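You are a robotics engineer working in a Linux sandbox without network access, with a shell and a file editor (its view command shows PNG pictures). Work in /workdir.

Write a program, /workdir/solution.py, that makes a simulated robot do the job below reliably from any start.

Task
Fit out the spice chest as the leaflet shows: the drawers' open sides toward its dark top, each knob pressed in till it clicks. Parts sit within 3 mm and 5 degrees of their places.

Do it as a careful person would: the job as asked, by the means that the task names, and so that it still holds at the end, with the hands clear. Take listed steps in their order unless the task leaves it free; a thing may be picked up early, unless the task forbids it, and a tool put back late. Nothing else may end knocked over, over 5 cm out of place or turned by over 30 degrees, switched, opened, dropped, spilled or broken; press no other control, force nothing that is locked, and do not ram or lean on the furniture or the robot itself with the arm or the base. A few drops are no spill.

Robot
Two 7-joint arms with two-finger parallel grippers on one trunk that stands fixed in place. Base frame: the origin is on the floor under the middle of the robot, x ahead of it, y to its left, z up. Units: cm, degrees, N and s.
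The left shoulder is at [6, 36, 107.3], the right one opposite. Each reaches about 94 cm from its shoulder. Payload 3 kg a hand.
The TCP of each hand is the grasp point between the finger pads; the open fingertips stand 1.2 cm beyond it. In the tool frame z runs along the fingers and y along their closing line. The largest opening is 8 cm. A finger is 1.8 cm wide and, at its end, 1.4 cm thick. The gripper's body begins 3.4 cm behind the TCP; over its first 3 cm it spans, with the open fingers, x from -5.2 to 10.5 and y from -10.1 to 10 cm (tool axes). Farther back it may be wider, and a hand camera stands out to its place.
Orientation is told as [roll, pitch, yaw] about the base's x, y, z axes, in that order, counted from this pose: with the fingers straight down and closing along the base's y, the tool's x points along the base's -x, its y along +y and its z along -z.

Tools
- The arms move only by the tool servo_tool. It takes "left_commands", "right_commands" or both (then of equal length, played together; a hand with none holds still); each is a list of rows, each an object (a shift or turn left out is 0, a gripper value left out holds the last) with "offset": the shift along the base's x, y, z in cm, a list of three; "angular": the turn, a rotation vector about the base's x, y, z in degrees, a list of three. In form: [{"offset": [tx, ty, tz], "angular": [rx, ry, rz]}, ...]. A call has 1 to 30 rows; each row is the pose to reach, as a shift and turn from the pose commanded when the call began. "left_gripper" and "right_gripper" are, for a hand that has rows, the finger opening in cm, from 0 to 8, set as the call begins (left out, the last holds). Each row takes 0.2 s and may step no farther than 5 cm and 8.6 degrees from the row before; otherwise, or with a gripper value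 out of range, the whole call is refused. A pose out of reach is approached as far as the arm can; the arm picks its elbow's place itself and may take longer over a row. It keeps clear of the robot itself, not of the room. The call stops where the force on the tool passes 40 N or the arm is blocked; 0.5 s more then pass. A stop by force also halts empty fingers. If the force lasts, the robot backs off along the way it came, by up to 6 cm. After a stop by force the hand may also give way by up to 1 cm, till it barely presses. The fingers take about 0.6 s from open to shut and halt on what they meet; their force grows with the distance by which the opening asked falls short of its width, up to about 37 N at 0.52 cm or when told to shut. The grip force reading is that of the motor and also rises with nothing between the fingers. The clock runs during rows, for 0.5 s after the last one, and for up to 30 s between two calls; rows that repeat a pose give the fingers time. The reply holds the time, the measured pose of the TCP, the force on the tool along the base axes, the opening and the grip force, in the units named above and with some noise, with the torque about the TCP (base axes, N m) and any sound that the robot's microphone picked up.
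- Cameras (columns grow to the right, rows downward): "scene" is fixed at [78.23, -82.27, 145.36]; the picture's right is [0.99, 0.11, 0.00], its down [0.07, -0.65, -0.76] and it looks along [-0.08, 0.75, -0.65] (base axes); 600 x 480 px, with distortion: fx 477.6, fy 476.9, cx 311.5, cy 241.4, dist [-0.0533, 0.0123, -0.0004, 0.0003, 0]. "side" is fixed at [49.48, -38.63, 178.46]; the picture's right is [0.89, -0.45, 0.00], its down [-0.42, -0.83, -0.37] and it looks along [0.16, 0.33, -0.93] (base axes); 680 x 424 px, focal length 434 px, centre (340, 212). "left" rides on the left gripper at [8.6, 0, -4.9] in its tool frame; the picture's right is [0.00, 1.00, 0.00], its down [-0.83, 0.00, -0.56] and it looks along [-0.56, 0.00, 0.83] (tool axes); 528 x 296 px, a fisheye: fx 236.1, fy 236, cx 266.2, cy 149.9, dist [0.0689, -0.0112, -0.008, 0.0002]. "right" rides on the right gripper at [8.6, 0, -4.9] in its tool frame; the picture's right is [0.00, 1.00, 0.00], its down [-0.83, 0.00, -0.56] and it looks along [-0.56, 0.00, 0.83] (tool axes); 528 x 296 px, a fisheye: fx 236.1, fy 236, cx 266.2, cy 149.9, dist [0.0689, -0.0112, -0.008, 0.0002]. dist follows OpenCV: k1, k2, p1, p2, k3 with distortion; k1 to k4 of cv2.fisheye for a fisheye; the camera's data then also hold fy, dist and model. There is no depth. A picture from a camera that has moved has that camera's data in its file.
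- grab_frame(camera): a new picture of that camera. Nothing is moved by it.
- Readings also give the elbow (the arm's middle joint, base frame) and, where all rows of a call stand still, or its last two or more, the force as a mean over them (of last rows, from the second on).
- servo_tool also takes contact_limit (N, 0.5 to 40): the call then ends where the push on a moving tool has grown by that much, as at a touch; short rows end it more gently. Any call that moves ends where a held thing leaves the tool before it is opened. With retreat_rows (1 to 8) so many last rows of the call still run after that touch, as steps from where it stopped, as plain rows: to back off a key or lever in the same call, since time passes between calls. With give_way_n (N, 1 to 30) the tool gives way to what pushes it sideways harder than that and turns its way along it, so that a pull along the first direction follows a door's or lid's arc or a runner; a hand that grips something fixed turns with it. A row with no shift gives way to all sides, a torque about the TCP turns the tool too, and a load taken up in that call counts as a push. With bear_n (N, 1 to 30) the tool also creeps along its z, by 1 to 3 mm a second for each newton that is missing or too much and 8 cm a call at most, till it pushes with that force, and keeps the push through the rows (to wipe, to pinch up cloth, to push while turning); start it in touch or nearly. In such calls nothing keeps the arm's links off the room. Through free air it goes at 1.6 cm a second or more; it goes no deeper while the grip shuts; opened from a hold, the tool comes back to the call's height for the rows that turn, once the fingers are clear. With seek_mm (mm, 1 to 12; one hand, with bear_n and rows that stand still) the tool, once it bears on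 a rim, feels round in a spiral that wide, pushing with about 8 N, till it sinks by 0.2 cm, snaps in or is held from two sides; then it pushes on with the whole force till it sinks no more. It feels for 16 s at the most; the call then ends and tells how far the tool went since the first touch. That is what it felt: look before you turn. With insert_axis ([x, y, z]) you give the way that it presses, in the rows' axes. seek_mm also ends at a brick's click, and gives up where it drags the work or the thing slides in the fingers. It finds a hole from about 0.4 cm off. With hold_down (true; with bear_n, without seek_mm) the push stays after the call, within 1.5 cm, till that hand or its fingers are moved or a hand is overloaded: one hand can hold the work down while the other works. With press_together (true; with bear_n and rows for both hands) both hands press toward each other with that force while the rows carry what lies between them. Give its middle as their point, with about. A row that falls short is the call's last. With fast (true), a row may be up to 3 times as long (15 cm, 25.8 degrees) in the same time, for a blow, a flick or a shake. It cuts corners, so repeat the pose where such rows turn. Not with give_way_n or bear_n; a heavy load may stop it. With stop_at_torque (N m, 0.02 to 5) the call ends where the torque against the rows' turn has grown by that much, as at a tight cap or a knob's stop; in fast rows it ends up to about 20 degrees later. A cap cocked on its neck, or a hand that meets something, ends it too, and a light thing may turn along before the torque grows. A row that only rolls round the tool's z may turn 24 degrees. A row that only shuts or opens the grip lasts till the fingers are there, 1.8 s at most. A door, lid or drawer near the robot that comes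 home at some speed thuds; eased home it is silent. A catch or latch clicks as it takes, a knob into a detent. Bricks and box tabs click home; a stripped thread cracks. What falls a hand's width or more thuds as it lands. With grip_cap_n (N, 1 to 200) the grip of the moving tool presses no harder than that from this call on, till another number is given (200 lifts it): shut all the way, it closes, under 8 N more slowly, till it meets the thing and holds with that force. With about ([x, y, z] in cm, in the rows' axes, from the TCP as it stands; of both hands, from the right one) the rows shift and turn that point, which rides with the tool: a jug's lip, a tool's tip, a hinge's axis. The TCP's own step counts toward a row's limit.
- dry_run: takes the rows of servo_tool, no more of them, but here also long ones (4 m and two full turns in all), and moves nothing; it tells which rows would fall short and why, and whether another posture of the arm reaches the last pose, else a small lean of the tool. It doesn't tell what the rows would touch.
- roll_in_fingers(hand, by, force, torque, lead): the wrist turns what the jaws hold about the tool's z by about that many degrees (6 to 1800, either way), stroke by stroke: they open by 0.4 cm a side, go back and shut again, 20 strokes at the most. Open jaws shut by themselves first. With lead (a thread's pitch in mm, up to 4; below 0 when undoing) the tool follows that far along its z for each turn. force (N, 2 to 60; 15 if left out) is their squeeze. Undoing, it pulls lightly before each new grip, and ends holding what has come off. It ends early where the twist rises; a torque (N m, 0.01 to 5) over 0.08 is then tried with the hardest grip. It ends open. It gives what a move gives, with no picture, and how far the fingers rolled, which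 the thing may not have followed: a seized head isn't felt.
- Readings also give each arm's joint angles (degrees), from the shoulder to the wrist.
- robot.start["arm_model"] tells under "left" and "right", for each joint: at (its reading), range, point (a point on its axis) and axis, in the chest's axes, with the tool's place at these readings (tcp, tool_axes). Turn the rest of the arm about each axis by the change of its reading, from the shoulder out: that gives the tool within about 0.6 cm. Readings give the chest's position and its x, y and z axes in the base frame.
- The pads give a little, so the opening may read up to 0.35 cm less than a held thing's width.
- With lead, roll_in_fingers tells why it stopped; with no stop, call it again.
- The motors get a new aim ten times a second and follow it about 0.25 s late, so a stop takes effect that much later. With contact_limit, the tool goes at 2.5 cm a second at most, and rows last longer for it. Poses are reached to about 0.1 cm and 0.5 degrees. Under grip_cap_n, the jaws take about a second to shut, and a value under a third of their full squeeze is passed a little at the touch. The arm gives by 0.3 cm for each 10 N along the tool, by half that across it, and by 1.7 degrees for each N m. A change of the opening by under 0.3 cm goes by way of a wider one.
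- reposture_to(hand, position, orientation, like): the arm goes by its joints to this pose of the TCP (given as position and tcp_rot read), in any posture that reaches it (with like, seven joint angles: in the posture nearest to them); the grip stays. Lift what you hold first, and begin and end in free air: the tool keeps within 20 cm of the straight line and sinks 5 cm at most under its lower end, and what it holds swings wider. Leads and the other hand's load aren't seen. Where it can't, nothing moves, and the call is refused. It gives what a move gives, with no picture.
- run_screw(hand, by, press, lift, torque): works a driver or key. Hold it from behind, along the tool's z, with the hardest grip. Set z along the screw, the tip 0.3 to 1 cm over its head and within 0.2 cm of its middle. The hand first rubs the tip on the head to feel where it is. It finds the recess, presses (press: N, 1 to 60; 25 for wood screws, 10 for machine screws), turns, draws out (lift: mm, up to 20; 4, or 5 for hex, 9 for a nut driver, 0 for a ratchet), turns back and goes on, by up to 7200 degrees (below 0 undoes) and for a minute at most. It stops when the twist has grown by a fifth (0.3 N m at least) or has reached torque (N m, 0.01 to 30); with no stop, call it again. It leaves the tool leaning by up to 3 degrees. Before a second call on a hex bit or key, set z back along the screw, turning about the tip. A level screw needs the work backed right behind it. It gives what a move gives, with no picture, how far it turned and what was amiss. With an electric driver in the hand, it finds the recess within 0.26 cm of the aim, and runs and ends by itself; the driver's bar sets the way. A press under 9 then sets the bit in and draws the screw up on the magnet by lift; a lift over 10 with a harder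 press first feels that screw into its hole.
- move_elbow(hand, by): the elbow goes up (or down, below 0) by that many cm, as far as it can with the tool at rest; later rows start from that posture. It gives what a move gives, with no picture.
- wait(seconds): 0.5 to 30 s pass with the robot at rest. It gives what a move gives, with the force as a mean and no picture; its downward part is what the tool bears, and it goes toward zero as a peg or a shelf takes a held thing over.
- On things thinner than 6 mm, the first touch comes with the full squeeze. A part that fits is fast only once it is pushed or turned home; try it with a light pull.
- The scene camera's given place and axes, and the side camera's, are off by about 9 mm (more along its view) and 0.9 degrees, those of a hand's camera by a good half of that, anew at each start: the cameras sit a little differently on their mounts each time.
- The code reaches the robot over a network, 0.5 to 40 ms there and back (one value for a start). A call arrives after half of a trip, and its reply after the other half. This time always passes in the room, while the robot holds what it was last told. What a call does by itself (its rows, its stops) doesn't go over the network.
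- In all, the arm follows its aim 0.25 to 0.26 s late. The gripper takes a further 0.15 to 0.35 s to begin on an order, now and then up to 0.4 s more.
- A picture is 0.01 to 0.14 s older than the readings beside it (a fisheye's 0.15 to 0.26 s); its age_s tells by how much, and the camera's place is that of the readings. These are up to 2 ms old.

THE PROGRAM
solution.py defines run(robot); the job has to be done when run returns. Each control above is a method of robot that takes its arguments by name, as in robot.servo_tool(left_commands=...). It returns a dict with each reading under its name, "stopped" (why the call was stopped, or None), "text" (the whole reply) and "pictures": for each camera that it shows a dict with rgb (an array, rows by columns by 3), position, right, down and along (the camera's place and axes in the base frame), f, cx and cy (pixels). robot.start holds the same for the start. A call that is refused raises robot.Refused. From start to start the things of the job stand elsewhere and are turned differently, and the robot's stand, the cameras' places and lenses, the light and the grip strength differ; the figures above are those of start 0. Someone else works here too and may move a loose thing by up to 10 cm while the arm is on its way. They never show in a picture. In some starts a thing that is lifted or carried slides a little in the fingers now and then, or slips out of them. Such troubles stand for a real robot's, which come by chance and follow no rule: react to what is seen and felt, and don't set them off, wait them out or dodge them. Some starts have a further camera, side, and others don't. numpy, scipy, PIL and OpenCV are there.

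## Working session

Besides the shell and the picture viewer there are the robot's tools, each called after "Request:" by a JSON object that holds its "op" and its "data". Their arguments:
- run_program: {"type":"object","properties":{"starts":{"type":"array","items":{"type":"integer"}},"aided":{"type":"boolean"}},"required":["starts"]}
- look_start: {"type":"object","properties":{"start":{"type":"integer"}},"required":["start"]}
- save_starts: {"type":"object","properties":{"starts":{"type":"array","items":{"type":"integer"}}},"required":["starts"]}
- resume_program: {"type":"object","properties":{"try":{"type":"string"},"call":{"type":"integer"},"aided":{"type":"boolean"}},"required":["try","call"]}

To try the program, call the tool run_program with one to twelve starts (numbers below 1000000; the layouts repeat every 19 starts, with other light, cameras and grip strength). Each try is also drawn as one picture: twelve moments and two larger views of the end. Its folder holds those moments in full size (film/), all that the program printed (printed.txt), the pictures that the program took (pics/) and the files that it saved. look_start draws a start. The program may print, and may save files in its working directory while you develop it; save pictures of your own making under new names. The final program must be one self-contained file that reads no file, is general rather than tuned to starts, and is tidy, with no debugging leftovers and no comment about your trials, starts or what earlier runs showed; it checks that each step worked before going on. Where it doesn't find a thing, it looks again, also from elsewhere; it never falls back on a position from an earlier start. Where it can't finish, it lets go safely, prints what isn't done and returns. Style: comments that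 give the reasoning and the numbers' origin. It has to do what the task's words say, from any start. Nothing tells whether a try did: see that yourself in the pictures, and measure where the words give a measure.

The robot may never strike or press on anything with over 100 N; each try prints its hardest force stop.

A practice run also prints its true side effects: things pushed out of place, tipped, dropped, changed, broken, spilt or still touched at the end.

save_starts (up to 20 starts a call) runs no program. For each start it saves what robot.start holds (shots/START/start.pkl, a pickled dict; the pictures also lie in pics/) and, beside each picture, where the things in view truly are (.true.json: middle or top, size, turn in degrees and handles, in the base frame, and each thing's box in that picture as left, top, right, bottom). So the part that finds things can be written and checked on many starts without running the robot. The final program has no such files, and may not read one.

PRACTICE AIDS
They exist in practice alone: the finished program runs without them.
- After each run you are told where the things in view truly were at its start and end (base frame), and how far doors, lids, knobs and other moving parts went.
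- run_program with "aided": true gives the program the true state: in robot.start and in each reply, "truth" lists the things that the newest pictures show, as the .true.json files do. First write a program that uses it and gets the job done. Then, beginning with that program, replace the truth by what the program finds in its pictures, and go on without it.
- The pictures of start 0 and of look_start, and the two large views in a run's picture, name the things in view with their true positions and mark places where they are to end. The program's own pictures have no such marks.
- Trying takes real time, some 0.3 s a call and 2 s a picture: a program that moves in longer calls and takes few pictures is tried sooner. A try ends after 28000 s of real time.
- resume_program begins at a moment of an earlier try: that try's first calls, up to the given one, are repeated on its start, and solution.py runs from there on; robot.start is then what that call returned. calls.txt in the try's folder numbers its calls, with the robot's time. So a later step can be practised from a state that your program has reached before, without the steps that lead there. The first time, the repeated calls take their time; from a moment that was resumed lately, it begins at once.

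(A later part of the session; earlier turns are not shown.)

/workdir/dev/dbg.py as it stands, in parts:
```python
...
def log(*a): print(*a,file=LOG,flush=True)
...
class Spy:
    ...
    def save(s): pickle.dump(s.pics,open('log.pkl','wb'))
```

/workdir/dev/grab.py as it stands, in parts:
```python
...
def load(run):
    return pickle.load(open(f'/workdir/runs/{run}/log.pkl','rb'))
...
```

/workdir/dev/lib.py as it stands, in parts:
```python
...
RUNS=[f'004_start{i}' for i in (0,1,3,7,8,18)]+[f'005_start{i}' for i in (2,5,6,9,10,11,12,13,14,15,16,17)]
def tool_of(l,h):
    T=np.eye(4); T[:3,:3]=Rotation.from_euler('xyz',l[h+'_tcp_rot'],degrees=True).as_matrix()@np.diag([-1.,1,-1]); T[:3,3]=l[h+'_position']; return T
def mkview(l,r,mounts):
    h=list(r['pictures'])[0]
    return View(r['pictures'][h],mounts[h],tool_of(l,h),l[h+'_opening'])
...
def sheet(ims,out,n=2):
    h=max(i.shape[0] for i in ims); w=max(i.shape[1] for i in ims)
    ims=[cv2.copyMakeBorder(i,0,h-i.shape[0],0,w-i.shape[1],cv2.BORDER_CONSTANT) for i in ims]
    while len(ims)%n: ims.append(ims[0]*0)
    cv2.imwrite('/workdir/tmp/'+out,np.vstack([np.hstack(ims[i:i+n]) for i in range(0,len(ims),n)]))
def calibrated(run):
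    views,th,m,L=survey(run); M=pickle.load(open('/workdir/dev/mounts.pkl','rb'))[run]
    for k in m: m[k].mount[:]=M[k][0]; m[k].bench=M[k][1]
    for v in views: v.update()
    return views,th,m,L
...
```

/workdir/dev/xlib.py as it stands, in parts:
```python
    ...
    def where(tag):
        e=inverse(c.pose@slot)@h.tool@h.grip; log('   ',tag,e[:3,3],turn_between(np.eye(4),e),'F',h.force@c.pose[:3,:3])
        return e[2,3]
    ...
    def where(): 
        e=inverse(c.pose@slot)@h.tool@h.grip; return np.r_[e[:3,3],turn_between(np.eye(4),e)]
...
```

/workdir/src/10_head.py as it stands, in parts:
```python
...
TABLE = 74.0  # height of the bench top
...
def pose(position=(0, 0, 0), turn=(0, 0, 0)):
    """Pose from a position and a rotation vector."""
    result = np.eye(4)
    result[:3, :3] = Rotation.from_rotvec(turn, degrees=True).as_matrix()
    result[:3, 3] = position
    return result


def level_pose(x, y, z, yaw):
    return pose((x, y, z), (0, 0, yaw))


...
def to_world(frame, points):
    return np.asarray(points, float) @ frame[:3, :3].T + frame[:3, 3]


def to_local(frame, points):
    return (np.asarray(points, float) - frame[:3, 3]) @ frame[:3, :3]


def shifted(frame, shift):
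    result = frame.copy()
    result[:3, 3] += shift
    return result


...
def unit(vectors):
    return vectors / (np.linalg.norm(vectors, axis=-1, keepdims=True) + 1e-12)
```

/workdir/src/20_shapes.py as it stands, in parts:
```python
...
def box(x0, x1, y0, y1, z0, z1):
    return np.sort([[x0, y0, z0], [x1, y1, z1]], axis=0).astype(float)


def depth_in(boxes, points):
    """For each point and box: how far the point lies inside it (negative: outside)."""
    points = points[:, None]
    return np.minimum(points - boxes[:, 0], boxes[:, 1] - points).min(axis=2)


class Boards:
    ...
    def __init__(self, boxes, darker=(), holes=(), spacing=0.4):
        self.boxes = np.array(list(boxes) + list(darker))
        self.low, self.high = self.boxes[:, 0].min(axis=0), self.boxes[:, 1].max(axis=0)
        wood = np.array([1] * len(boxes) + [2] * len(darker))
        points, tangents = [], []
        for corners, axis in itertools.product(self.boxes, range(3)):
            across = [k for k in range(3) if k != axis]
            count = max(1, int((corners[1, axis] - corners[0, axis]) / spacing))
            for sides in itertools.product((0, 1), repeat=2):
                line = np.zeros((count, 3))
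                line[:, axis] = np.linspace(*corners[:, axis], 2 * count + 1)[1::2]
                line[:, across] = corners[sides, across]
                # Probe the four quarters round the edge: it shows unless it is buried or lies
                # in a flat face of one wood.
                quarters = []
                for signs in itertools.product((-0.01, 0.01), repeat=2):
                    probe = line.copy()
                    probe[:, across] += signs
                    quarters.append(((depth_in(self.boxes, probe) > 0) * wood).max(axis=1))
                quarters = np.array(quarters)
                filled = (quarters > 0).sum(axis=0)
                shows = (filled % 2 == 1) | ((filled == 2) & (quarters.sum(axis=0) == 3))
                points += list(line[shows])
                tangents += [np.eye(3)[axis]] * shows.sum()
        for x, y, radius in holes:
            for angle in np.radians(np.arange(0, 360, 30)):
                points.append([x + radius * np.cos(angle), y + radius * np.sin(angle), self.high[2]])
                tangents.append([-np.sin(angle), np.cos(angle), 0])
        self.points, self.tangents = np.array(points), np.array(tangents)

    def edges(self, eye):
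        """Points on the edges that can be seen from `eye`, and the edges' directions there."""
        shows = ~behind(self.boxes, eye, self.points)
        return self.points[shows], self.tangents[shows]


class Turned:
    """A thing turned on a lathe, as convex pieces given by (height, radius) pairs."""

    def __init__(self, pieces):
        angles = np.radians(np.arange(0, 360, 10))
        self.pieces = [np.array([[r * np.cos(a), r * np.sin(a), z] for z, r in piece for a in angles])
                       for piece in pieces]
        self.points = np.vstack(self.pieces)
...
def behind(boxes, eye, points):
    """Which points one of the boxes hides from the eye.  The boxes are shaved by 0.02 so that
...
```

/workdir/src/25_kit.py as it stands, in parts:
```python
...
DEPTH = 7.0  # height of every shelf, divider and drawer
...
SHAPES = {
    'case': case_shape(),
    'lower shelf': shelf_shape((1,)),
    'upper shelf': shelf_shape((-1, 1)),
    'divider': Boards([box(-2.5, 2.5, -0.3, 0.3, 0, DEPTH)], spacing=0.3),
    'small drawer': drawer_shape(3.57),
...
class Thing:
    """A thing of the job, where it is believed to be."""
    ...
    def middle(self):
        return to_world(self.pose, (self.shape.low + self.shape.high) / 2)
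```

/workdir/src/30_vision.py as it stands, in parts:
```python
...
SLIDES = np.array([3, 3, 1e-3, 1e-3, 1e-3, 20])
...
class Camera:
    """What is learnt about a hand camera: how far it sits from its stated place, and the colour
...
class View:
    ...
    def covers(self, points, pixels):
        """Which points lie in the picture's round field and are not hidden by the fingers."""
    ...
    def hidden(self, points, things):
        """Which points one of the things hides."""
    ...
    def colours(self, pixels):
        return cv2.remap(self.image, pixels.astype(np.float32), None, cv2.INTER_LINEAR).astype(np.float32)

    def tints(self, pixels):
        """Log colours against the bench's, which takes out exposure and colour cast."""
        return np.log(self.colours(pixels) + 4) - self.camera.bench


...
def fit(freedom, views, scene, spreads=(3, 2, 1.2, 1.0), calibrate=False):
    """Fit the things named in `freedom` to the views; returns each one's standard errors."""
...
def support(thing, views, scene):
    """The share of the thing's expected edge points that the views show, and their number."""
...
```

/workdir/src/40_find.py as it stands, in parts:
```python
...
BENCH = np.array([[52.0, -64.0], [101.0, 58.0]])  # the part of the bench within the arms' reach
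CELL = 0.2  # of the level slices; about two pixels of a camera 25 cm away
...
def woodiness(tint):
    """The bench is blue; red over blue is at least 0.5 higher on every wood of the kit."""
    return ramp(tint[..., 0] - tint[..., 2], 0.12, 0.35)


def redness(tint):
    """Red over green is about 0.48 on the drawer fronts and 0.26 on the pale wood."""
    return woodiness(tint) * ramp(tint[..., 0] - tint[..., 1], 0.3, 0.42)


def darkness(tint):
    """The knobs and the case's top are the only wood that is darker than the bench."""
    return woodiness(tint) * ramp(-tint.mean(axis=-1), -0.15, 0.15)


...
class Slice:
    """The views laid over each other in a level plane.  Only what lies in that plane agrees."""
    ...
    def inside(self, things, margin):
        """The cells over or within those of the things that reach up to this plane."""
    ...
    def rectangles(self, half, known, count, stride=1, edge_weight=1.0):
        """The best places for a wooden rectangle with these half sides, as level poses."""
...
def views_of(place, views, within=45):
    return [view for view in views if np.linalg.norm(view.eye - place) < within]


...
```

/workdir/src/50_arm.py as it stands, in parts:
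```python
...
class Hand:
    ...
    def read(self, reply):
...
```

View /workdir/tmp/s.png

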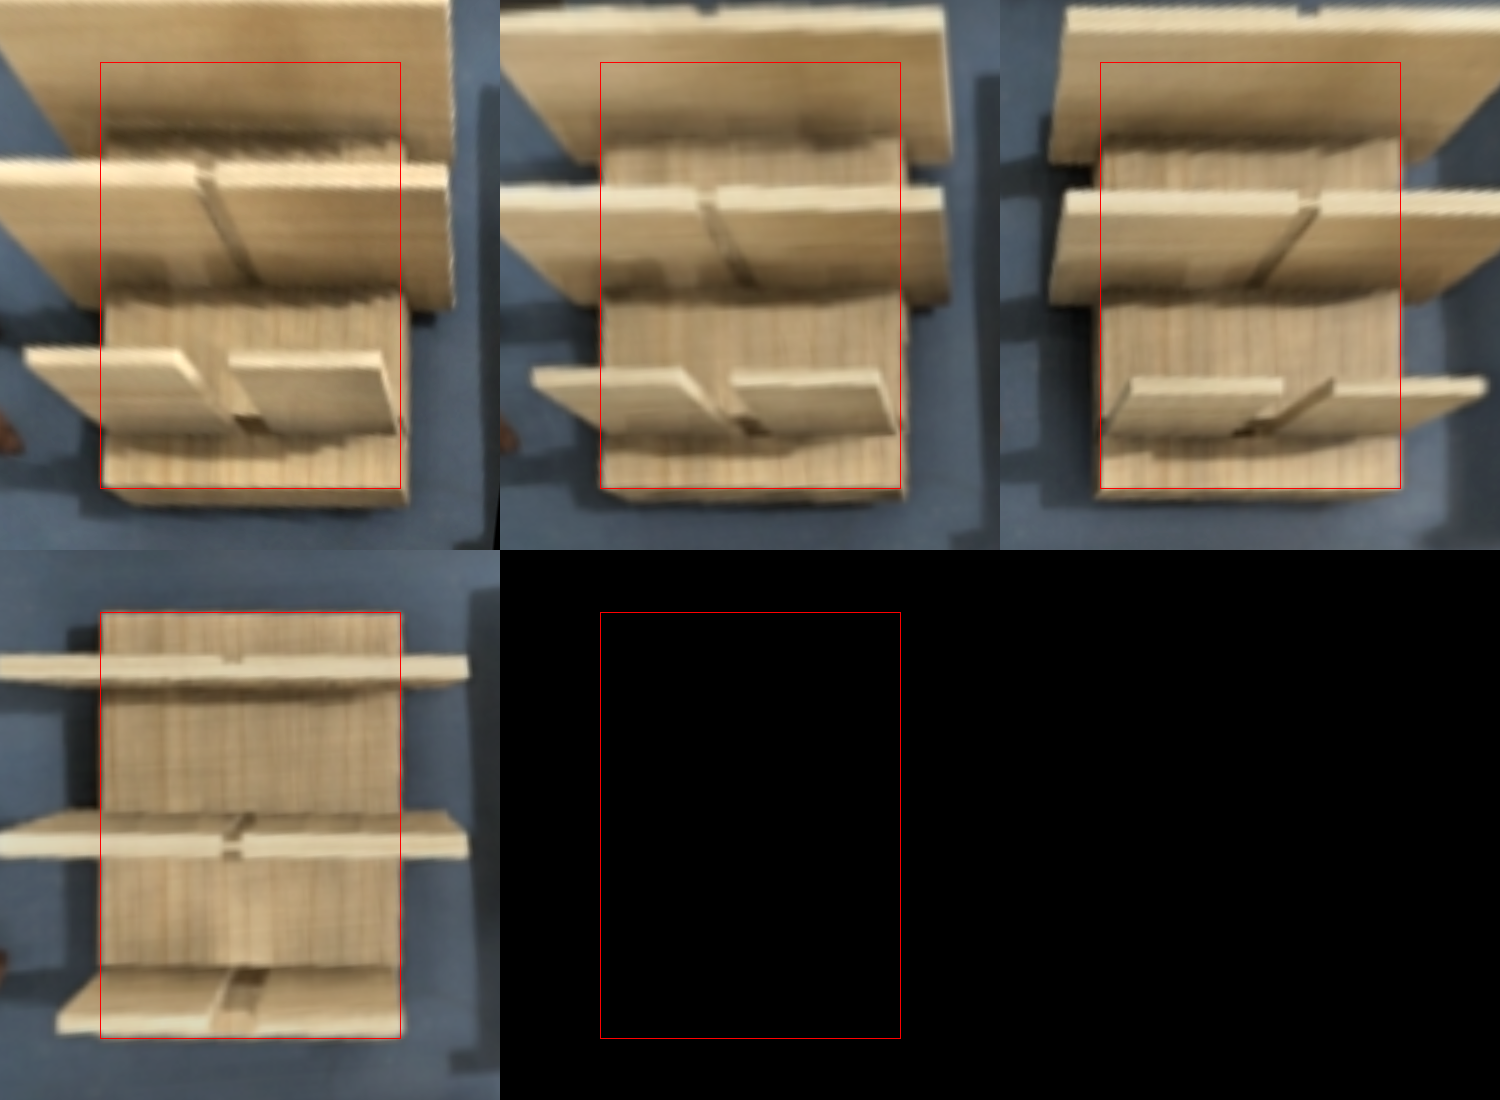

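```bash
cd /workdir; python3 - <<'E'
p='src/20_shapes.py'; s=open(p).read()
s=s.replace('''        self.points, self.tangents = np.array(points), np.array(tangents)

''','''        self.points, self.tangents = np.array(points), np.array(tangents)
        spots = []
        for (corners, kind), axis, side in itertools.product(zip(self.boxes, wood), range(3), (0, 1)):
            lines = [np.linspace(low, high, 2 * int(1 + (high - low) / 2) + 1)[1::2] for low, high in corners.T]
            lines[axis] = [corners[side, axis] + (0.01 if side else -0.01)]
            spots += [[*spot, *np.eye(3)[axis] * (2 * side - 1), kind] for spot in itertools.product(*lines)]
        self.spots = np.array(spots)[depth_in(self.boxes, np.array(spots)[:, :3]).max(axis=1) < 0]

    def faces(self, eye):
        """Points on the faces that can be seen well from `eye`, and which of them are of the darker wood."""
        spots = self.spots[(unit(eye - self.spots[:, :3]) * self.spots[:, 3:6]).sum(axis=1) > 0.25]
        spots = spots[~behind(self.boxes, eye, spots[:, :3])]
        return spots[:, :3], spots[:, 6] == 2

''',1)
s=s.replace('''    def edges(self, eye):
        """Points on the outline as seen''','''    def faces(self, eye):
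        """Points that lie well within the outline from every side.  All of it is of dark wood."""
        points = np.array([[0, 0, 0.7], [0, 0, 1.2], [0, 0, 1.8], [0, 0, 2.6]]
                          + [[x, y, 2.3] for x in (-0.4, 0.4) for y in (-0.4, 0.4)])
        return points, np.ones(len(points), bool)

    def edges(self, eye):
        """Points on the outline as seen''')
open(p,'w').write(s)
E
cat >> src/40_find.py <<'E'


def paint(thing, views, scene):
    """The share of the thing's faces that have the right colour in the views, and how many points tell."""
    good = count = 0
    for view in views:
        points, darker = thing.shape.faces(to_local(thing.pose, view.eye))
        points = to_world(thing.pose, points)
        pixels = view.pixels(points)
        shows = view.covers(points, pixels)
        shows[shows] = ~view.hidden(points[shows], [other for other in scene if other is not thing])
        if shows.any():
            tint = view.tints(pixels[None, shows])[0]
            if thing.kind in ('knob', 'case'):
                match = darkness(tint) if thing.kind == 'knob' else woodiness(tint)
            else:
                match = np.where(darker[shows], redness(tint), woodiness(tint) - redness(tint))
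            good, count = good + match.sum(), count + shows.sum()
    return good / max(count, 1), count
E
cat > dev/t5.py <<'E'
exec(open('/workdir/dev/lib.py').read())
for run in RUNS[::2]:
    views,th,m,L=calibrated(run); known=[t for t in th if t.kind=='case']
    print(run)
    for kind,n,z in (('wide drawer',1,0),('small drawer',4,0),('upper shelf',2,.7),('divider',2,.7),('rest',1,0),('rack',1,0)):
        sh=SHAPES[kind]
        S=Slice(views,BENCH,TABLE+z+sh.high[2])
        r=S.rectangles(sh.high[:2],[t for t in known if kind!='rest' or t.kind=='case'],n+3)
        tr=[t for t in th if t.kind.split()[-1]==kind.split()[-1] and (kind=='upper shelf' or t.kind==kind)]
        o=[]; t0=time.time()
        for s,p in r:
            x=Thing(kind,shifted(p,(0,0,-sh.high[2]))); vs=views_of(x.middle,views,42)
            fit({x:SLIDES},vs,known,(2,1.2))
            d=min([np.linalg.norm(x.pose[:2,3]-t.pose[:2,3]) for t in tr],default=99)
            a,b=support(x,vs,known),paint(x,vs,known)
            o.append((d>.4,f'{a[0]:.2f},{b[0]:.2f}'+(f'/{d:.0f}' if d>.4 else '')))
        known+=tr
        print('    ',kind,round(time.time()-t0,1),[b for a,b in o if not a],[b for a,b in o if a])
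E
python3 dev/t5.py 2>&1 | tr -d "'" | sed 's/, / /g'
```

```text
004_start0
     wide drawer 0.7 [0.97,0.88] [0.57,0.74/2 0.53,0.75/2 0.58,0.59/21]
     small drawer 0.7 [0.88,0.87 0.93,0.75 0.94,0.87 0.92,0.95] [0.12,0.35/2 0.22,0.48/2 0.27,0.44/36]
     upper shelf 0.4 [0.73,0.96 0.71,0.96] [0.20,0.99/83 0.21,0.99/84 0.19,0.99/82]
     divider 0.2 [0.54,0.93 0.55,0.95] [0.36,1.00/84 0.37,1.00/83 0.37,1.00/82]
     rest 0.3 [0.80,0.92] [0.41,0.84/7 0.14,0.58/16 0.19,0.78/37]
     rack 0.6 [0.89,0.96] [0.41,0.84/2 0.39,0.86/2 0.40,0.77/5]
004_start3
     wide drawer 0.5 [0.89,0.90] [0.51,0.69/2 0.49,0.68/2 0.48,0.60/7]
     small drawer 0.6 [0.89,0.83 0.93,0.79 0.91,0.94 0.87,0.82] [0.29,0.56/2 0.21,0.46/51 0.32,0.45/2]
     upper shelf 0.4 [0.65,0.96 0.83,0.91] [0.41,0.97/1 0.46,0.93/1 0.41,0.84/2]
     divider 0.3 [0.62,0.99 0.59,0.99] [0.48,0.50/65 0.22,0.27/62 0.26,0.99/1]
     rest 0.2 [0.96,0.99] [0.34,0.71/9 0.27,0.82/9 0.16,0.34/63]
     rack 0.3 [0.98,0.96] [0.52,0.87/2 0.53,0.89/2 0.36,0.53/39]
004_start8
     wide drawer 0.4 [0.93,0.93] [0.56,0.75/2 0.55,0.80/2 0.55,0.67/18]
     small drawer 0.6 [0.88,0.75 0.85,0.74 0.90,0.91 0.89,0.95] [0.31,0.44/2 0.33,0.61/2 0.10,0.07/16]
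     upper shelf 0.3 [0.85,0.88 0.78,0.90] [0.22,0.97/83 0.65,0.89/1 0.21,0.96/82]
     divider 0.2 [0.62,0.90 0.60,0.93] [0.33,0.98/83 0.40,0.96/82 0.36,0.94/80]
     rest 0.2 [0.88,0.89] [0.30,0.41/8 0.22,0.50/14 0.18,0.79/41]
     rack 0.4 [0.93,0.94] [0.41,0.83/2 0.40,0.83/2 0.64,0.75/4]
005_start2
     wide drawer 0.3 [0.94,0.96] [0.39,0.46/27 0.54,0.70/3 0.50,0.71/2]
     small drawer 0.6 [0.93,0.91 0.91,0.80 0.86,0.93 0.85,0.78] [0.30,0.47/2 0.31,0.68/13 0.36,0.52/2]
     upper shelf 0.2 [0.71,0.87 0.82,0.85] [0.19,0.99/87 0.31,0.98/87 0.50,0.87/1]
     divider 0.2 [0.57,0.93 0.60,0.90] [0.32,1.00/87 0.17,0.87/33 0.30,0.96/83]
     rest 0.2 [0.95,0.91] [0.32,0.72/28 0.35,0.42/9 0.12,0.22/46]
     rack 0.4 [0.98,0.93] [0.48,0.83/2 0.49,0.84/2 0.47,0.78/5]
005_start6
     wide drawer 0.4 [0.91,0.90] [0.50,0.76/2 0.35,0.38/26 0.48,0.69/2]
     small drawer 0.5 [0.95,0.96 0.90,0.89 0.93,0.93 0.91,0.79] [0.26,0.57/11 0.08,0.26/73 0.23,0.54/2]
     upper shelf 0.2 [0.72,0.90 0.75,0.91] [0.22,0.99/89 0.21,0.99/90 0.22,0.99/88]
     divider 0.2 [0.63,0.94 0.55,0.95] [0.42,1.00/89 0.25,1.00/86 0.43,1.00/87]
     rest 0.3 [0.88,0.92] [0.46,0.77/8 0.26,0.58/19 0.21,0.57/10]
     rack 0.3 [0.90,0.94] [0.41,0.84/2 0.43,0.85/2 0.27,0.79/46]
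005_start10
     wide drawer 0.4 [0.91,0.82] [0.51,0.59/2 0.48,0.64/3 0.59,0.65/10]
     small drawer 0.8 [0.94,0.91 0.89,0.96 0.92,0.86 0.90,0.84] [0.25,0.71/26 0.22,0.58/2 0.31,0.44/49]
     upper shelf 0.4 [0.68,0.96 0.71,0.97] [0.19,0.92/31 0.24,0.99/96 0.49,0.97/1]
     divider 0.2 [0.58,0.96 0.50,0.97] [0.22,0.91/28 0.17,0.92/28 0.45,0.98/95]
     rest 0.2 [0.82,0.98] [0.32,0.64/9 0.36,0.64/6 0.23,0.62/24]
     rack 0.4 [0.89,0.96] [0.39,0.86/2 0.46,0.91/3 0.32,0.70/6]
005_start12
     wide drawer 0.5 [0.90,0.83] [0.58,0.69/2 0.55,0.71/2 0.38,0.43/21]
     small drawer 0.9 [0.98,0.90 0.93,0.94 0.93,0.78 0.95,0.89] [0.30,0.70/16 0.35,0.62/2 0.31,0.50/2]
     upper shelf 0.3 [0.70,0.86 0.80,0.88] [0.35,0.99/93 0.49,0.83/1 0.24,0.92/32]
     divider 0.2 [0.66,0.97 0.68,0.98] [0.46,0.99/99 0.47,1.00/98 0.47,0.98/97]
     rest 0.2 [0.87,0.75] [0.28,0.41/8 0.14,0.25/71 0.23,0.47/6]
     rack 0.2 [0.96,0.96] [0.48,0.87/2 0.45,0.84/3 0.38,0.33/37]
005_start14
     wide drawer 0.5 [0.87,0.83] [0.50,0.62/2 0.47,0.65/2 0.48,0.65/22]
     small drawer 0.5 [0.81,0.77 0.87,0.79 0.84,0.78 0.80,0.81] [0.21,0.40/2 0.23,0.71/9 0.09,0.25/70]
     upper shelf 0.3 [0.74,0.95 0.67,0.93] [0.19,0.96/87 0.18,0.96/86 0.16,0.97/85]
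     divider 0.2 [0.61,0.98 0.65,0.95] [0.34,0.96/86 0.33,0.92/82 0.37,0.95/86]
     rest 0.2 [0.93,0.96] [0.22,0.80/19 0.21,0.56/9 0.14,0.34/44]
     rack 0.3 [0.97,0.97] [0.47,0.86/2 0.46,0.87/2 0.37,0.72/6]
005_start16
     wide drawer 0.3 [0.91,0.90] [0.54,0.74/2 0.58,0.78/2 0.32,0.38/23]
     small drawer 0.7 [0.85,0.83 0.89,0.95 0.87,0.85 0.85,0.90] [0.30,0.42/45 0.19,0.52/2 0.32,0.61/2]
     upper shelf 0.3 [0.77,0.89 0.66,0.92] [0.26,0.99/82 0.24,0.99/83 0.21,0.99/80]
     divider 0.2 [0.54,0.89] [0.33,0.97/82 0.39,0.95/79 0.35,0.97/80 0.18,0.99/78]
     rest 0.3 [0.81,0.87] [0.32,0.64/9 0.21,0.40/6 0.35,0.75/27]
     rack 0.3 [0.94,0.95] [0.45,0.84/2 0.43,0.85/2 0.35,0.68/6]
```

```bash
cd /workdir; cat >> src/40_find.py <<'E'


HEAD = 2.3  # height of the middle of a knob's head
HEAD_RADIUS = 0.92
LYING = pose(turn=(0, 76, 0))  # a knob that has fallen over rests on its head and its collar


def knob_poses(x, y, ground):
    """The ways in which a knob can rest on level ground with its head over this place."""
    head = pose((0, 0, -HEAD))
    return [level_pose(x, y, ground, 0)] + [level_pose(x, y, ground + HEAD_RADIUS, yaw) @ LYING @ head
                                            for yaw in range(0, 360, 30)]


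def knob_candidates(views, region, ground, known):
    found = []
    for height in (HEAD, HEAD_RADIUS):
        plane = Slice(views, region, ground + height)
        dark = cv2.GaussianBlur(plane.dark, (0, 0), 0.4 / CELL)
        dark = (dark - 0.5 * cv2.GaussianBlur(plane.dark, (0, 0), 1.6 / CELL)) * ~plane.inside(known, 0.6)
        peaks = np.argwhere((dark == ndimage.maximum_filter(dark, 9)) & (dark > 0.12) & (plane.seen > 0.3))
        for cell in sorted(map(tuple, peaks), key=lambda cell: -dark[cell])[:12]:
            poses = knob_poses(*plane.grid[cell][:2], ground)
            found.append((dark[cell], poses[:1] if height == HEAD else poses[1:]))
    return found
E
cat > dev/t6.py <<'E'
exec(open('/workdir/dev/lib.py').read())
for run in RUNS:
    views,th,m,L=calibrated(run); known=[t for t in th if t.kind!='knob']; tr=[t for t in th if t.kind=='knob']
    t0=time.time(); o=[]
    for s,ps in knob_candidates(views,BENCH,TABLE,known):
        vs=views_of(ps[0][:3,3],views,42)
        xs=[Thing('knob',p) for p in ps]
        x=max(xs,key=lambda x:paint(x,vs,known)[0])
        if paint(x,vs,known)[0]<.4: continue
        fit({x:np.array([.5,.5,1e-3,1e-3,1e-3,1e-3]) if len(ps)==1 else np.array([.3,.3,.3,20,3,1e-3])},vs,known,(2,1.2))
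        d=min([np.linalg.norm(x.middle[:2]-np.array(t.t['centre'][:2])) for t in tr],default=99)
        a,b=support(x,vs,known),paint(x,vs,known)
        o.append((d>.5,f'{"S" if len(ps)==1 else "L"}{s:.2f},{a[0]:.2f},{b[0]:.2f}'+(f'/{d:.0f}' if d>.5 else '')))
    print(run,round(time.time()-t0,1),[b for a,b in o if not a],[b for a,b in o if a])
E
python3 dev/t6.py 2>&1 | tr -d "'" | sed 's/, / /g; s/0\././g'
```

```text
004_start0 4.1 [S.81,.98,1.00 S.79,.96,.96 S.76,.99,.90 S.75,.98,.86 S.73,.99,.86] [S.65,.12,.95/18 S.61,.19,1.00/21 S.60,.18,.75/19 S.59,.13,.88/25 S.59,.15,.85/11 S.57,.10,.87/16 S.57,.47,.75/32 L.75,.49,.94/1 L.73,.38,.75/1 L.73,.30,.85/1 L.72,.36,.79/1 L.69,.51,.83/1 L.69,.30,.97/18 L.63,.18,.99/21 L.59,.12,.76/34 L.59,.19,.90/10 L.58,.21,.97/6 L.57,.13,.80/13 L.57,.15,.67/16]
004_start1 4.0 [S.83,.95,.98 S.83,.98,.98 S.76,.98,.89 S.75,.94,.92 S.75,.89,.96] [S.64,.05,.98/13 S.62,.13,.97/12 S.60,.15,.99/25 S.60,.14,.97/26 S.60,.15,.97/39 S.60,.12,.95/40 S.59,.16,.74/21 L.77,.49,.85/1 L.77,.41,.85/1 L.74,.32,.84/1 L.74,.38,.84/1 L.73,.27,.82/1 L.67,.16,.96/14 L.66,.18,.96/12 L.63,.21,.96/40 L.63,.17,.99/24 L.62,.11,.88/9 L.61,.32,.99/9 L.61,.11,.75/21]
004_start3 4.3 [S.79,.93,.99 S.79,.97,.93 S.76,.99,.94 S.75,.99,.85 S.75,.97,.91] [S.65,.14,1.00/31 S.60,.11,.98/41 S.58,.27,.90/31 S.55,.11,.97/34 S.54,.93,.00/26 S.54,.30,.98/31 L.75,.38,.82/1 L.72,.36,.79/1 L.72,.35,.81/1 L.70,.55,.92/1 L.70,.49,.94/1 L.60,.10,.98/40 L.57,.12,.98/39 L.54,.16,.95/32 L.54,.43,.95/33 L.53,.10,.96/36 L.52,.32,.91/32]
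004_start7 4.0 [S.81,.98,.97 S.81,1.00,.96 S.80,.92,.97 S.77,1.00,.95 S.70,.87,.89] [S.60,.24,.95/16 S.60,.46,1.00/37 S.58,.15,.91/14 S.58,.12,.98/21 S.58,.09,.74/20 S.57,.15,.89/24 S.57,.15,.74/17 L.77,.43,.84/1 L.77,.38,.84/1 L.76,.41,.95/1 L.73,.44,.85/1 L.70,.38,.88/1 L.64,.22,.88/14 L.63,.24,.91/16 L.61,.16,.97/23 L.61,.21,.98/21 L.58,.09,.65/16 L.58,.18,.80/41 L.58,.22,.85/7]
004_start8 3.7 [S.84,.93,1.00 S.80,.80,.98 S.75,1.00,.84 S.72,.93,.93 L.80,.94,.99] [S.63,.23,.93/6 S.61,.37,.88/1 S.60,.16,.99/14 S.60,.20,.92/6 S.60,.18,.75/9 S.58,.20,.94/5 S.57,.10,.92/32 L.74,.40,.84/1 L.72,.37,.83/1 L.70,.52,.79/1 L.69,.36,.88/1 L.68,.17,.97/7 L.64,.24,.98/9 L.63,.09,.97/13 L.62,.13,.98/29 L.62,.13,.99/11 L.62,.12,.92/31 L.62,.23,.99/8]
004_start18 3.7 [S.81,.99,1.00 S.81,.97,1.00 S.79,.94,.99 S.78,.90,.95 S.76,.92,.99] [S.70,.25,1.00/32 S.62,.16,.98/54 S.61,.16,1.00/50 S.60,.12,.93/37 S.60,.14,.98/35 S.59,.25,.92/43 S.58,.18,.82/20 L.77,.46,.95/1 L.77,.33,.84/1 L.73,.41,.92/1 L.73,.29,.85/1 L.70,.27,.86/1 L.65,.12,1.00/53 L.65,.14,.92/6 L.64,.19,1.00/50 L.63,.31,.88/55 L.62,.17,.97/5 L.62,.23,.98/34 L.60,.17,.83/20]
005_start2 3.7 [S.83,.99,.99 S.80,.98,.95 S.80,.98,.99 S.74,.98,.91 S.69,.92,.91] [S.65,.28,1.00/38 S.63,.21,.92/9 S.62,.24,.92/6 S.60,.15,.92/34 S.59,.14,.73/27 S.57,.15,.94/30 S.56,.25,1.00/48 L.79,.46,.88/1 L.75,.48,.84/1 L.74,.43,.90/1 L.70,.27,.83/1 L.69,.38,.88/1 L.61,.18,.88/9 L.61,.18,.75/28 L.61,.10,.81/7 L.60,.31,.98/15 L.59,.11,.65/27 L.59,.21,.97/28 L.58,.16,.77/44]
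005_start5 3.7 [S.82,.99,1.00 S.81,.98,.96 S.80,1.00,.96 S.74,.98,.89 S.74,.90,.88] [S.63,.14,.97/13 S.62,.11,.96/15 S.61,.11,.94/16 S.61,.13,1.00/26 S.61,.32,1.00/35 S.59,.13,.98/11 S.59,.11,.74/9 L.78,.44,.87/1 L.78,.46,.87/1 L.76,.53,.86/1 L.72,.32,.84/1 L.69,.39,.79/1 L.66,.20,.98/16 L.66,.14,1.00/27 L.64,.17,.96/14 L.63,.10,.88/11 L.62,.20,.98/10 L.61,.18,.74/9 L.60,.16,.90/17]
005_start6 3.5 [S.82,.99,.97 S.81,.99,.97 S.78,.82,.94 S.77,.94,.87 S.67,.77,.80] [S.63,.29,1.00/47 S.63,.21,.93/12 S.60,.60,1.00/46 S.59,.15,1.00/24 S.56,.22,.91/10 S.56,.12,.71/7 L.75,.43,.90/1 L.75,.38,.84/1 L.71,.23,.84/1 L.71,.33,.79/1 L.64,.12,1.00/23 L.63,.11,.87/12 L.63,.26,1.00/47 L.62,.33,.79/1 L.62,.17,.83/11 L.60,.22,.77/6 L.59,.16,1.00/25 L.58,.20,.92/9]
005_start9 3.7 [S.82,1.00,.99 S.78,.99,1.00 S.78,.93,.95 S.77,1.00,.99 S.70,.94,.97] [S.64,.12,.97/39 S.61,.12,1.00/21 S.61,.22,.96/15 S.61,.17,.99/34 S.59,.21,.94/15 S.59,.15,1.00/16 S.56,.18,1.00/12 L.77,.44,.86/1 L.74,.48,.96/1 L.71,.38,.86/1 L.71,.62,.99/1 L.68,.36,1.00/1 L.66,.28,1.00/13 L.64,.24,.94/16 L.64,.20,.95/38 L.64,.19,.97/14 L.63,.15,.99/35 L.63,.08,.84/43 L.63,.18,1.00/21]
005_start10 3.7 [S.82,.91,.98 S.81,.92,.99 S.80,.88,.99 S.80,.80,1.00 S.78,.90,.94] [S.64,.26,.94/15 S.63,.32,.93/11 S.62,.15,.98/48 S.61,.12,.85/27 S.61,.30,.94/8 S.60,.17,.99/29 L.76,.44,.87/1 L.75,.31,.85/1 L.75,.37,.87/1 L.75,.49,.94/1 L.71,.49,1.00/1 L.66,.18,.98/9 L.66,.21,.91/7 L.65,.20,.98/46 L.62,.18,1.00/28 L.62,.22,.87/19 L.61,.20,.84/21]
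005_start11 4.1 [S.84,1.00,1.00 S.83,1.00,1.00 S.81,.98,.97 S.76,.99,.94 S.76,.92,.93] [S.65,.53,1.00/39 S.64,.42,1.00/35 S.63,.16,.95/15 S.60,.14,.95/16 S.59,.20,.87/41 S.55,.22,.83/29 S.55,.20,.83/41 L.78,.41,.90/1 L.78,.40,.86/1 L.78,.43,.88/1 L.74,.36,.86/1 L.74,.34,.85/1 L.65,.23,.90/15 L.62,.17,.87/12 L.61,.18,.93/14 L.61,.13,.88/14 L.60,.16,1.00/13 L.58,.21,.95/5 L.57,.23,.98/42]
005_start12 4.0 [S.81,1.00,1.00 S.78,1.00,.94 S.78,.99,1.00 S.78,.99,.94 S.74,.90,.96] [S.64,.20,.98/5 S.62,.19,.76/12 S.61,.31,.99/16 S.61,.30,.98/19 S.61,.13,.89/14 S.61,.19,.87/13 S.60,.12,1.00/22 L.74,.47,.96/1 L.72,.42,.84/1 L.71,.36,.85/1 L.71,.37,.82/1 L.68,.24,.97/6 L.68,.29,.86/1 L.67,.19,.91/9 L.63,.17,.99/23 L.60,.17,.82/10 L.60,.24,.95/13 L.58,.19,.90/13 L.58,.24,.81/28]
005_start13 4.1 [S.79,.98,1.00 S.78,.97,.95 S.76,.97,.89 S.76,.99,.92 S.66,.93,.92] [S.64,.22,.92/29 S.61,.19,.97/8 S.60,.16,.91/10 S.60,.12,.86/12 S.60,.14,1.00/8 S.59,.21,.98/9 S.59,.15,.75/5 L.74,.48,.93/1 L.74,.28,.85/1 L.73,.35,.80/1 L.71,.34,.80/1 L.65,.20,.97/11 L.65,.17,.96/9 L.62,.14,1.00/7 L.62,.14,.92/25 L.60,.16,.88/9 L.59,.12,.96/11 L.59,.20,.90/23 L.59,.10,.66/5]
005_start14 4.1 [S.81,.99,.97 S.80,1.00,.95 S.78,.99,.92 S.76,.93,.90 S.76,.98,.99] [S.65,.32,1.00/27 S.60,.30,.95/32 S.59,.31,.92/35 S.59,.17,.95/22 S.58,.27,.97/18 S.56,.11,.69/9 S.56,.15,.91/34 L.76,.50,.90/1 L.75,.38,.85/1 L.74,.46,.87/1 L.72,.39,.92/1 L.72,.41,.84/1 L.65,.28,.94/22 L.64,.18,.98/17 L.62,.10,.94/33 L.60,.17,.82/15 L.59,.16,.96/5 L.59,.27,.98/31 L.59,.14,.92/15]
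005_start15 3.8 [S.80,1.00,.95 S.78,.98,.97 S.78,.99,.91 S.76,.96,.96 S.69,1.00,.92] [S.65,.14,.92/25 S.62,.31,1.00/32 S.62,.36,.97/37 S.62,.14,.93/28 S.62,.80,.85/39 S.60,.15,.75/7 S.59,.23,.86/5 L.75,.33,.83/1 L.73,.35,.81/1 L.72,.37,.81/1 L.71,.39,.89/1 L.63,.47,.88/1 L.63,.16,.92/28 L.62,.26,.99/6 L.62,.13,.90/26 L.62,.16,.75/8 L.60,.16,.75/10 L.59,.09,.89/14 L.59,.54,.94/38]
005_start16 3.6 [S.78,.92,.93 S.78,.97,.96 S.78,.97,.98 S.74,.94,.86 S.73,.91,.89] [S.66,.36,1.00/32 S.66,.20,.94/9 S.61,.20,1.00/17 S.60,.18,.75/15 S.60,.54,.84/30 S.59,.11,.83/16 S.57,.15,.67/14 L.77,.51,.92/1 L.73,.36,.83/1 L.73,.35,.79/1 L.72,.40,.82/1 L.70,.40,.80/1 L.67,.19,.94/9 L.63,.18,1.00/17 L.63,.23,1.00/15 L.60,.16,.98/19 L.57,.18,.76/32 L.57,.16,.88/28 L.57,.07,.67/14]
005_start17 3.6 [S.81,.98,.96 S.81,1.00,.97 S.77,.92,.94 S.77,.98,.94 S.76,.97,.92] [S.62,.18,.98/5 S.62,.24,.97/5 S.59,.17,.90/8 S.58,.17,.98/9 S.57,.11,.75/12 S.57,.13,.74/9 L.77,.41,.88/1 L.75,.38,.89/1 L.75,.34,.86/1 L.72,.41,.84/1 L.70,.36,.82/1 L.66,.16,.98/6 L.62,.20,.94/6 L.62,.14,.96/15 L.62,.22,.99/9 L.62,.17,.99/10 L.61,.16,.97/14 L.60,.20,.75/12]
```

```bash
cd /workdir; cat >> src/40_find.py <<'E'


def groove_signs(shelf, side, views, scene):
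    """How much the middle of one face of a shelf differs from the wood to either side of it, at
    each height and in each view that shows it.  The highest points lie in the top edge's notch."""
    signs = []
    for view in views:
        eye = to_local(shelf.pose, view.eye)
        sight = unit(eye - [0, 0, DEPTH / 2])
        rows = [[side * 0.4, z] for z in np.arange(0.5, DEPTH)] if side * sight[1] > 0.3 else []
        if not rows or abs(sight[0]) > 0.8:
            continue
        local = np.array([[x, y, z] for y, z in rows for x in (-0.9, -0.2, 0, 0.2, 0.9)])
        points = to_world(shelf.pose, local)
        pixels = view.pixels(points)
        shows = view.covers(points, pixels) & ~view.hidden(points, [other for other in scene if other is not shelf])
        shade = view.tints(pixels.reshape(-1, 5, 2)).mean(axis=2)[shows.reshape(-1, 5).all(axis=1)]
        flanks = shade[:, [0, 4]]
        signs += list(np.abs(shade[:, 1:4] - flanks.mean(axis=1, keepdims=True)).max(axis=1) - np.ptp(flanks, axis=1) / 2)
    return signs
E
cat > dev/t7.py <<'E'
exec(open('/workdir/dev/lib.py').read())
for run in RUNS:
    views,th,m,L=calibrated(run); o=[]; p=[]
    for t in th:
        vs=views_of(t.middle,views,42)
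        if 'shelf' in t.kind:
            fit({t:SLIDES},vs,th,(2,1.2))
            for side in (-1,1):
                g=groove_signs(t,side,vs,th); o.append(f'{t.kind[0]}{side}:{np.median(g) if g else 0:.2f}/{len(g)}')
        if 'drawer' in t.kind:
            fit({t:SLIDES},vs,th,(2,1.2)); r=[]
            for y in (0,180):
                x=Thing(t.kind,t.pose@level_pose(0,0,0,y)); s,n=support(x,vs,[k for k in th if k is not t]); r.append((s-.4)*n)
            p.append(round(r[0]-r[1]))
    print(run,o,p)
E
python3 dev/t7.py 2>&1 | tr -d "'" | sed 's/, / /g; s/0\././g'
```

```text
004_start0 [l-1:.00/15 l1:.00/0 u-1:.23/10 u1:.32/5] [86 92 99 94 -8]
004_start1 [l-1:-.00/10 l1:.00/0 u-1:.25/10 u1:.00/0] [16 50 -21 -38 152]
004_start3 [l-1:-.01/15 l1:.00/0 u-1:.33/15 u1:.00/0] [90 140 -3 8 126]
004_start7 [l-1:.00/15 l1:.00/0 u-1:.42/10 u1:.00/0] [51 17 8 -28 110]
004_start8 [l-1:.00/10 l1:.00/0 u-1:.25/15 u1:.00/0] [-1 54 119 112 78]
004_start18 [l-1:.01/15 l1:.00/0 u-1:.21/15 u1:.00/0] [11 94 100 53 23]
005_start2 [l-1:-.00/15 l1:.00/0 u-1:.32/15 u1:.00/0] [78 31 94 -5 15]
005_start5 [l-1:-.01/10 l1:.00/0 u-1:.23/10 u1:.00/0] [91 34 153 -37 27]
005_start6 [l-1:-.01/15 l1:.00/0 u-1:.32/15 u1:.00/0] [10 98 9 23 50]
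005_start9 [l-1:-.00/15 l1:.00/0 u-1:.24/5 u1:.26/5] [-87 52 54 3 57]
005_start10 [l-1:.01/15 l1:.00/0 u-1:.20/15 u1:.00/0] [-25 26 89 51 -66]
005_start11 [l-1:.01/15 l1:.00/0 u-1:.35/15 u1:.00/0] [10 7 42 77 95]
005_start12 [l-1:.00/15 l1:.05/5 u-1:.27/15 u1:.00/0] [71 -8 82 107 -21]
005_start13 [l-1:.00/15 l1:.00/0 u-1:.26/15 u1:.00/0] [43 147 107 41 106]
005_start14 [l-1:.00/15 l1:.00/0 u-1:.29/15 u1:.00/0] [-89 55 75 -23 -67]
005_start15 [l-1:.00/15 l1:.00/0 u-1:.30/25 u1:.00/0] [24 1 59 -36 25]
005_start16 [l-1:-.00/10 l1:.00/0 u-1:.21/10 u1:.00/0] [14 84 43 114 91]
005_start17 [l-1:.01/15 l1:.00/0 u-1:.28/15 u1:.00/0] [-8 42 48 82 98]
```

```bash
cd /workdir; cat > dev/v1.py <<'E'
exec(open('/workdir/dev/lib.py').read())
rows=[]
for run in ('005_start9','005_start14','004_start1','005_start10'):
    views,th,m,L=calibrated(run)
    for side in (1,-1):
        ims=[]
        for t in th:
            if t.kind!='small drawer': continue
            vs=views_of(t.middle,views,42); fit({t:SLIDES},vs,th,(2,1.2))
            for v in vs:
                s=unit(to_local(t.pose,v.eye)-[0,side*2.25,3])
                g=np.array([[[x,side*2.23,z] for x in np.arange(-4.5,4.5,.06)] for z in np.arange(8,-1,-.06)])
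                w=to_world(t.pose,g); px=v.pixels(w)
                if side*s[1]>.25 and v.covers(w.reshape(-1,3),px.reshape(-1,2)).mean()>.9:
                    im=np.clip(np.exp(v.tints(px))*[60,75,95],0,255).astype(np.uint8)[...,::-1].copy()
                    cv2.putText(im,f'{side*s[1]:.2f}',(2,12),0,.45,(0,0,255)); ims.append(im)
        ims=ims[:10]; ims+=[ims[0]*0]*(10-len(ims)); rows+=ims
sheet(rows,'s.png',10)
E
python3 dev/v1.py
```

```text
(no output)
```

View /workdir/tmp/s.png

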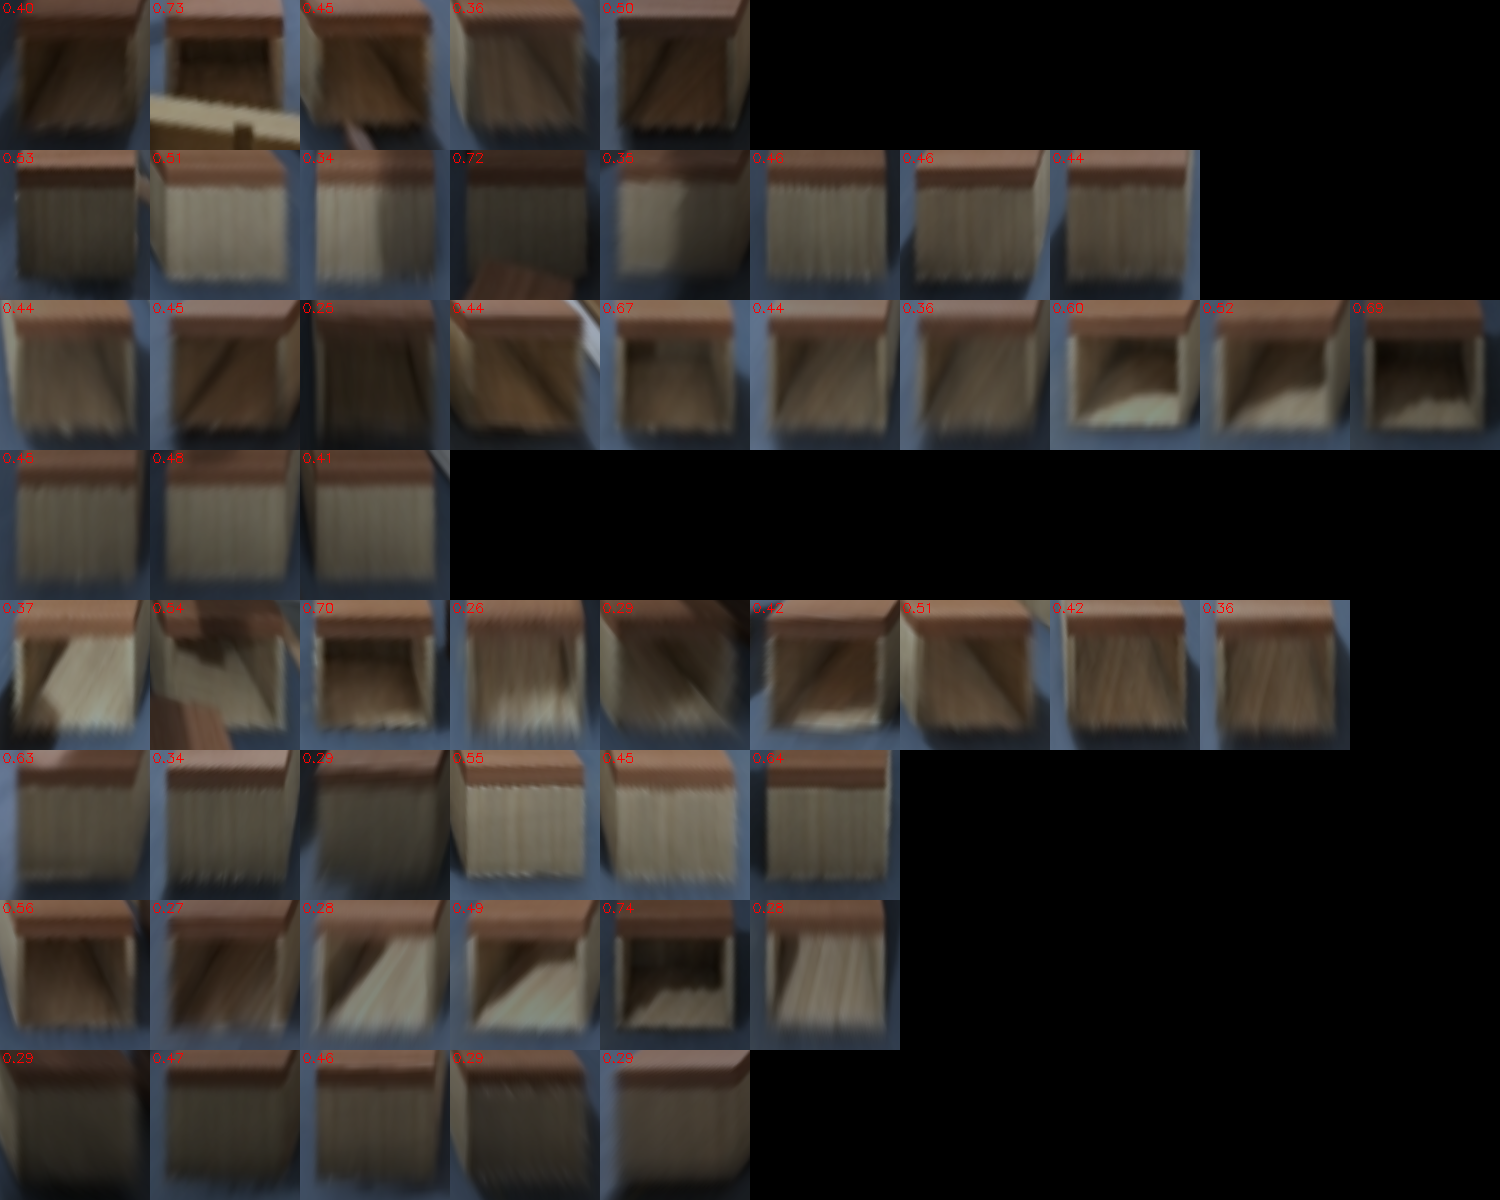

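```bash
cd /workdir; cat > dev/v1.py <<'E'
exec(open('/workdir/dev/lib.py').read())
import matplotlib
E
cat > dev/v2.py <<'E'
exec(open('/workdir/dev/lib.py').read())
D=[]
for run in RUNS:
    views,th,m,L=calibrated(run)
    for i,t in enumerate(th):
        if 'drawer' not in t.kind: continue
        vs=views_of(t.middle,views,42); fit({t:SLIDES},vs,th,(2,1.2)); H=t.shape.high[0]
        for side in (1,-1):
            for v in vs:
                s=unit(to_local(t.pose,v.eye)-[0,side*2.25,3])
                g=np.array([[[x,side*2.23,z] for x in (-H+.27,-H+1,-H/2,0,H/2,H-1,H-.27)] for z in (3,3.7,4.4,5)])
                w=to_world(t.pose,g); px=v.pixels(w); W=w.reshape(-1,3)
                if side*s[1]>.3 and (v.covers(W,px.reshape(-1,2))&~v.hidden(W,[k for k in th if k is not t])).all():
                    c=np.log(v.colours(px)+1)-v.camera.bench
                    inner=np.median(c[:,1:-1].reshape(-1,3),axis=0); rim=np.median(c[:,[0,-1]].reshape(-1,3),axis=0)
                    D.append([side,side*s[1],np.linalg.norm(v.eye-t.middle),inner[0]-inner[2],inner[0]-inner[1],inner[0]-inner[2]-rim[0]+rim[2],inner[0]-inner[1]-rim[0]+rim[1],inner.mean()-rim.mean(),RUNS.index(run)*100+i])
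D=np.array(D); np.save('tmp/D.npy',D)
for lo,hi in ((.3,.45),(.45,.6),(.6,1)):
    for side in (1,-1):
        d=D[(D[:,0]==side)&(D[:,1]>lo)&(D[:,1]<=hi)]
        print(lo,side,len(d),*[np.percentile(d[:,k],[0,5,50,95,100]).round(2) for k in (3,4,5,6,7)])
print(len(set(D[:,8])))
E
python3 dev/v2.py | sed 's/0\././g; s/  */ /g'
```

```text
.3 1 40 [.65 .71 .97 1.26 1.41] [.25 .3 .44 .56 .59] [.05 .07 .28 .55 .64] [-. .03 .13 .24 .26] [-.74 -.68 -.4 .05 .17]
.3 -1 54 [.63 .67 .75 .91 .99] [.25 .27 .31 .39 .43] [.01 .03 .09 .17 .31] [-.02 -. .03 .07 .12] [-.3 -.14 -.01 .09 .17]
.45 1 35 [.72 .77 1.08 1.3 1.35] [.31 .33 .48 .57 .61] [.07 .13 .37 .61 .62] [.04 .07 .18 .27 .31] [-.9 -.82 -.5 -.14 -.03]
.45 -1 44 [.65 .67 .75 .9 .93] [.27 .28 .31 .39 .4 ] [.01 .02 .08 .13 .15] [-.01 -. .02 .05 .05] [-.22 -.1 -.01 .06 .12]
.6 1 12 [.95 .98 1.13 1.36 1.48] [.4 .42 .51 .58 .63] [.3 .3 .45 .62 .67] [.12 .12 .19 .27 .29] [-1.37 -1.32 -.78 -.59 -.54]
.6 -1 15 [.68 .69 .76 .93 1.02] [.27 .28 .32 .4 .43] [.01 .02 .08 .13 .16] [. . .02 .05 .06] [-.29 -.11 -. .06 .09]
83
```

```bash
cd /workdir; cat > dev/v1.py <<'E'
exec(open('/workdir/dev/lib.py').read())
L=pickle.load(open('runs/008_start9/log.pkl','rb'))
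cams={'left':Camera(),'right':Camera()}
def hand_boxes(o):
    B=[box(-2.2,2.2,-10.2,10.2,-5.4,-3.4),box(-3.2,3.2,-10.2,10.2,-10.5,-5.4),box(-5.3,-2,-2,2,-7.5,-3.4),box(2,10.8,-2,2,-8.5,-3.3),box(-4.6,4.6,-4.6,4.6,-26,-10.5)]
    for s in (-1,1):
        B+=[box(-.9,.9,s*o/2,s*(o/2+1.45),-.6,1.2),box(-1.05,1.05,s*o/2,s*(o/2+2.1),-1.9,-.6),box(-1.05,1.05,s*o/2,s*(o/2+2.7),-3.4,-1.9)]
    return B
ims=[]
for i in (0,3,4,7,8,11):
    l,r=L[i]; v=mkview(l,r,cams); T=tool_of(l,'left')
    c=v.pixels(to_world(T,[0,0,-6.])); s=3.2
    M=np.array([[s,0,260-s*c[0]],[0,s,260-s*c[1]]])
    im=cv2.warpAffine(v.image[...,::-1],M,(520,520),flags=cv2.INTER_CUBIC); im=np.clip(im*1.3,0,255).astype(np.uint8)
    for b in hand_boxes(l['left_opening']):
        for ax in range(3):
            for sd in itertools.product((0,1),repeat=2):
                p=np.zeros((8,3)); p[:,ax]=np.linspace(*b[:,ax],8); o=[k for k in range(3) if k!=ax]; p[:,o]=b[sd,o]
                q=v.pixels(to_world(T,p))@M[:,:2].T+M[:,2]
                cv2.polylines(im,[np.rint(q*16).astype(np.int32)],False,(0,0,255),1,cv2.LINE_AA,4)
    cv2.putText(im,f"{l['left_tcp_rot'][2]:.0f} {l['left_opening']}",(3,15),0,.5,(0,255,0)); ims.append(im)
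sheet(ims,'s.png',3)
E
python3 dev/v1.py
```

```text
(no output)
```

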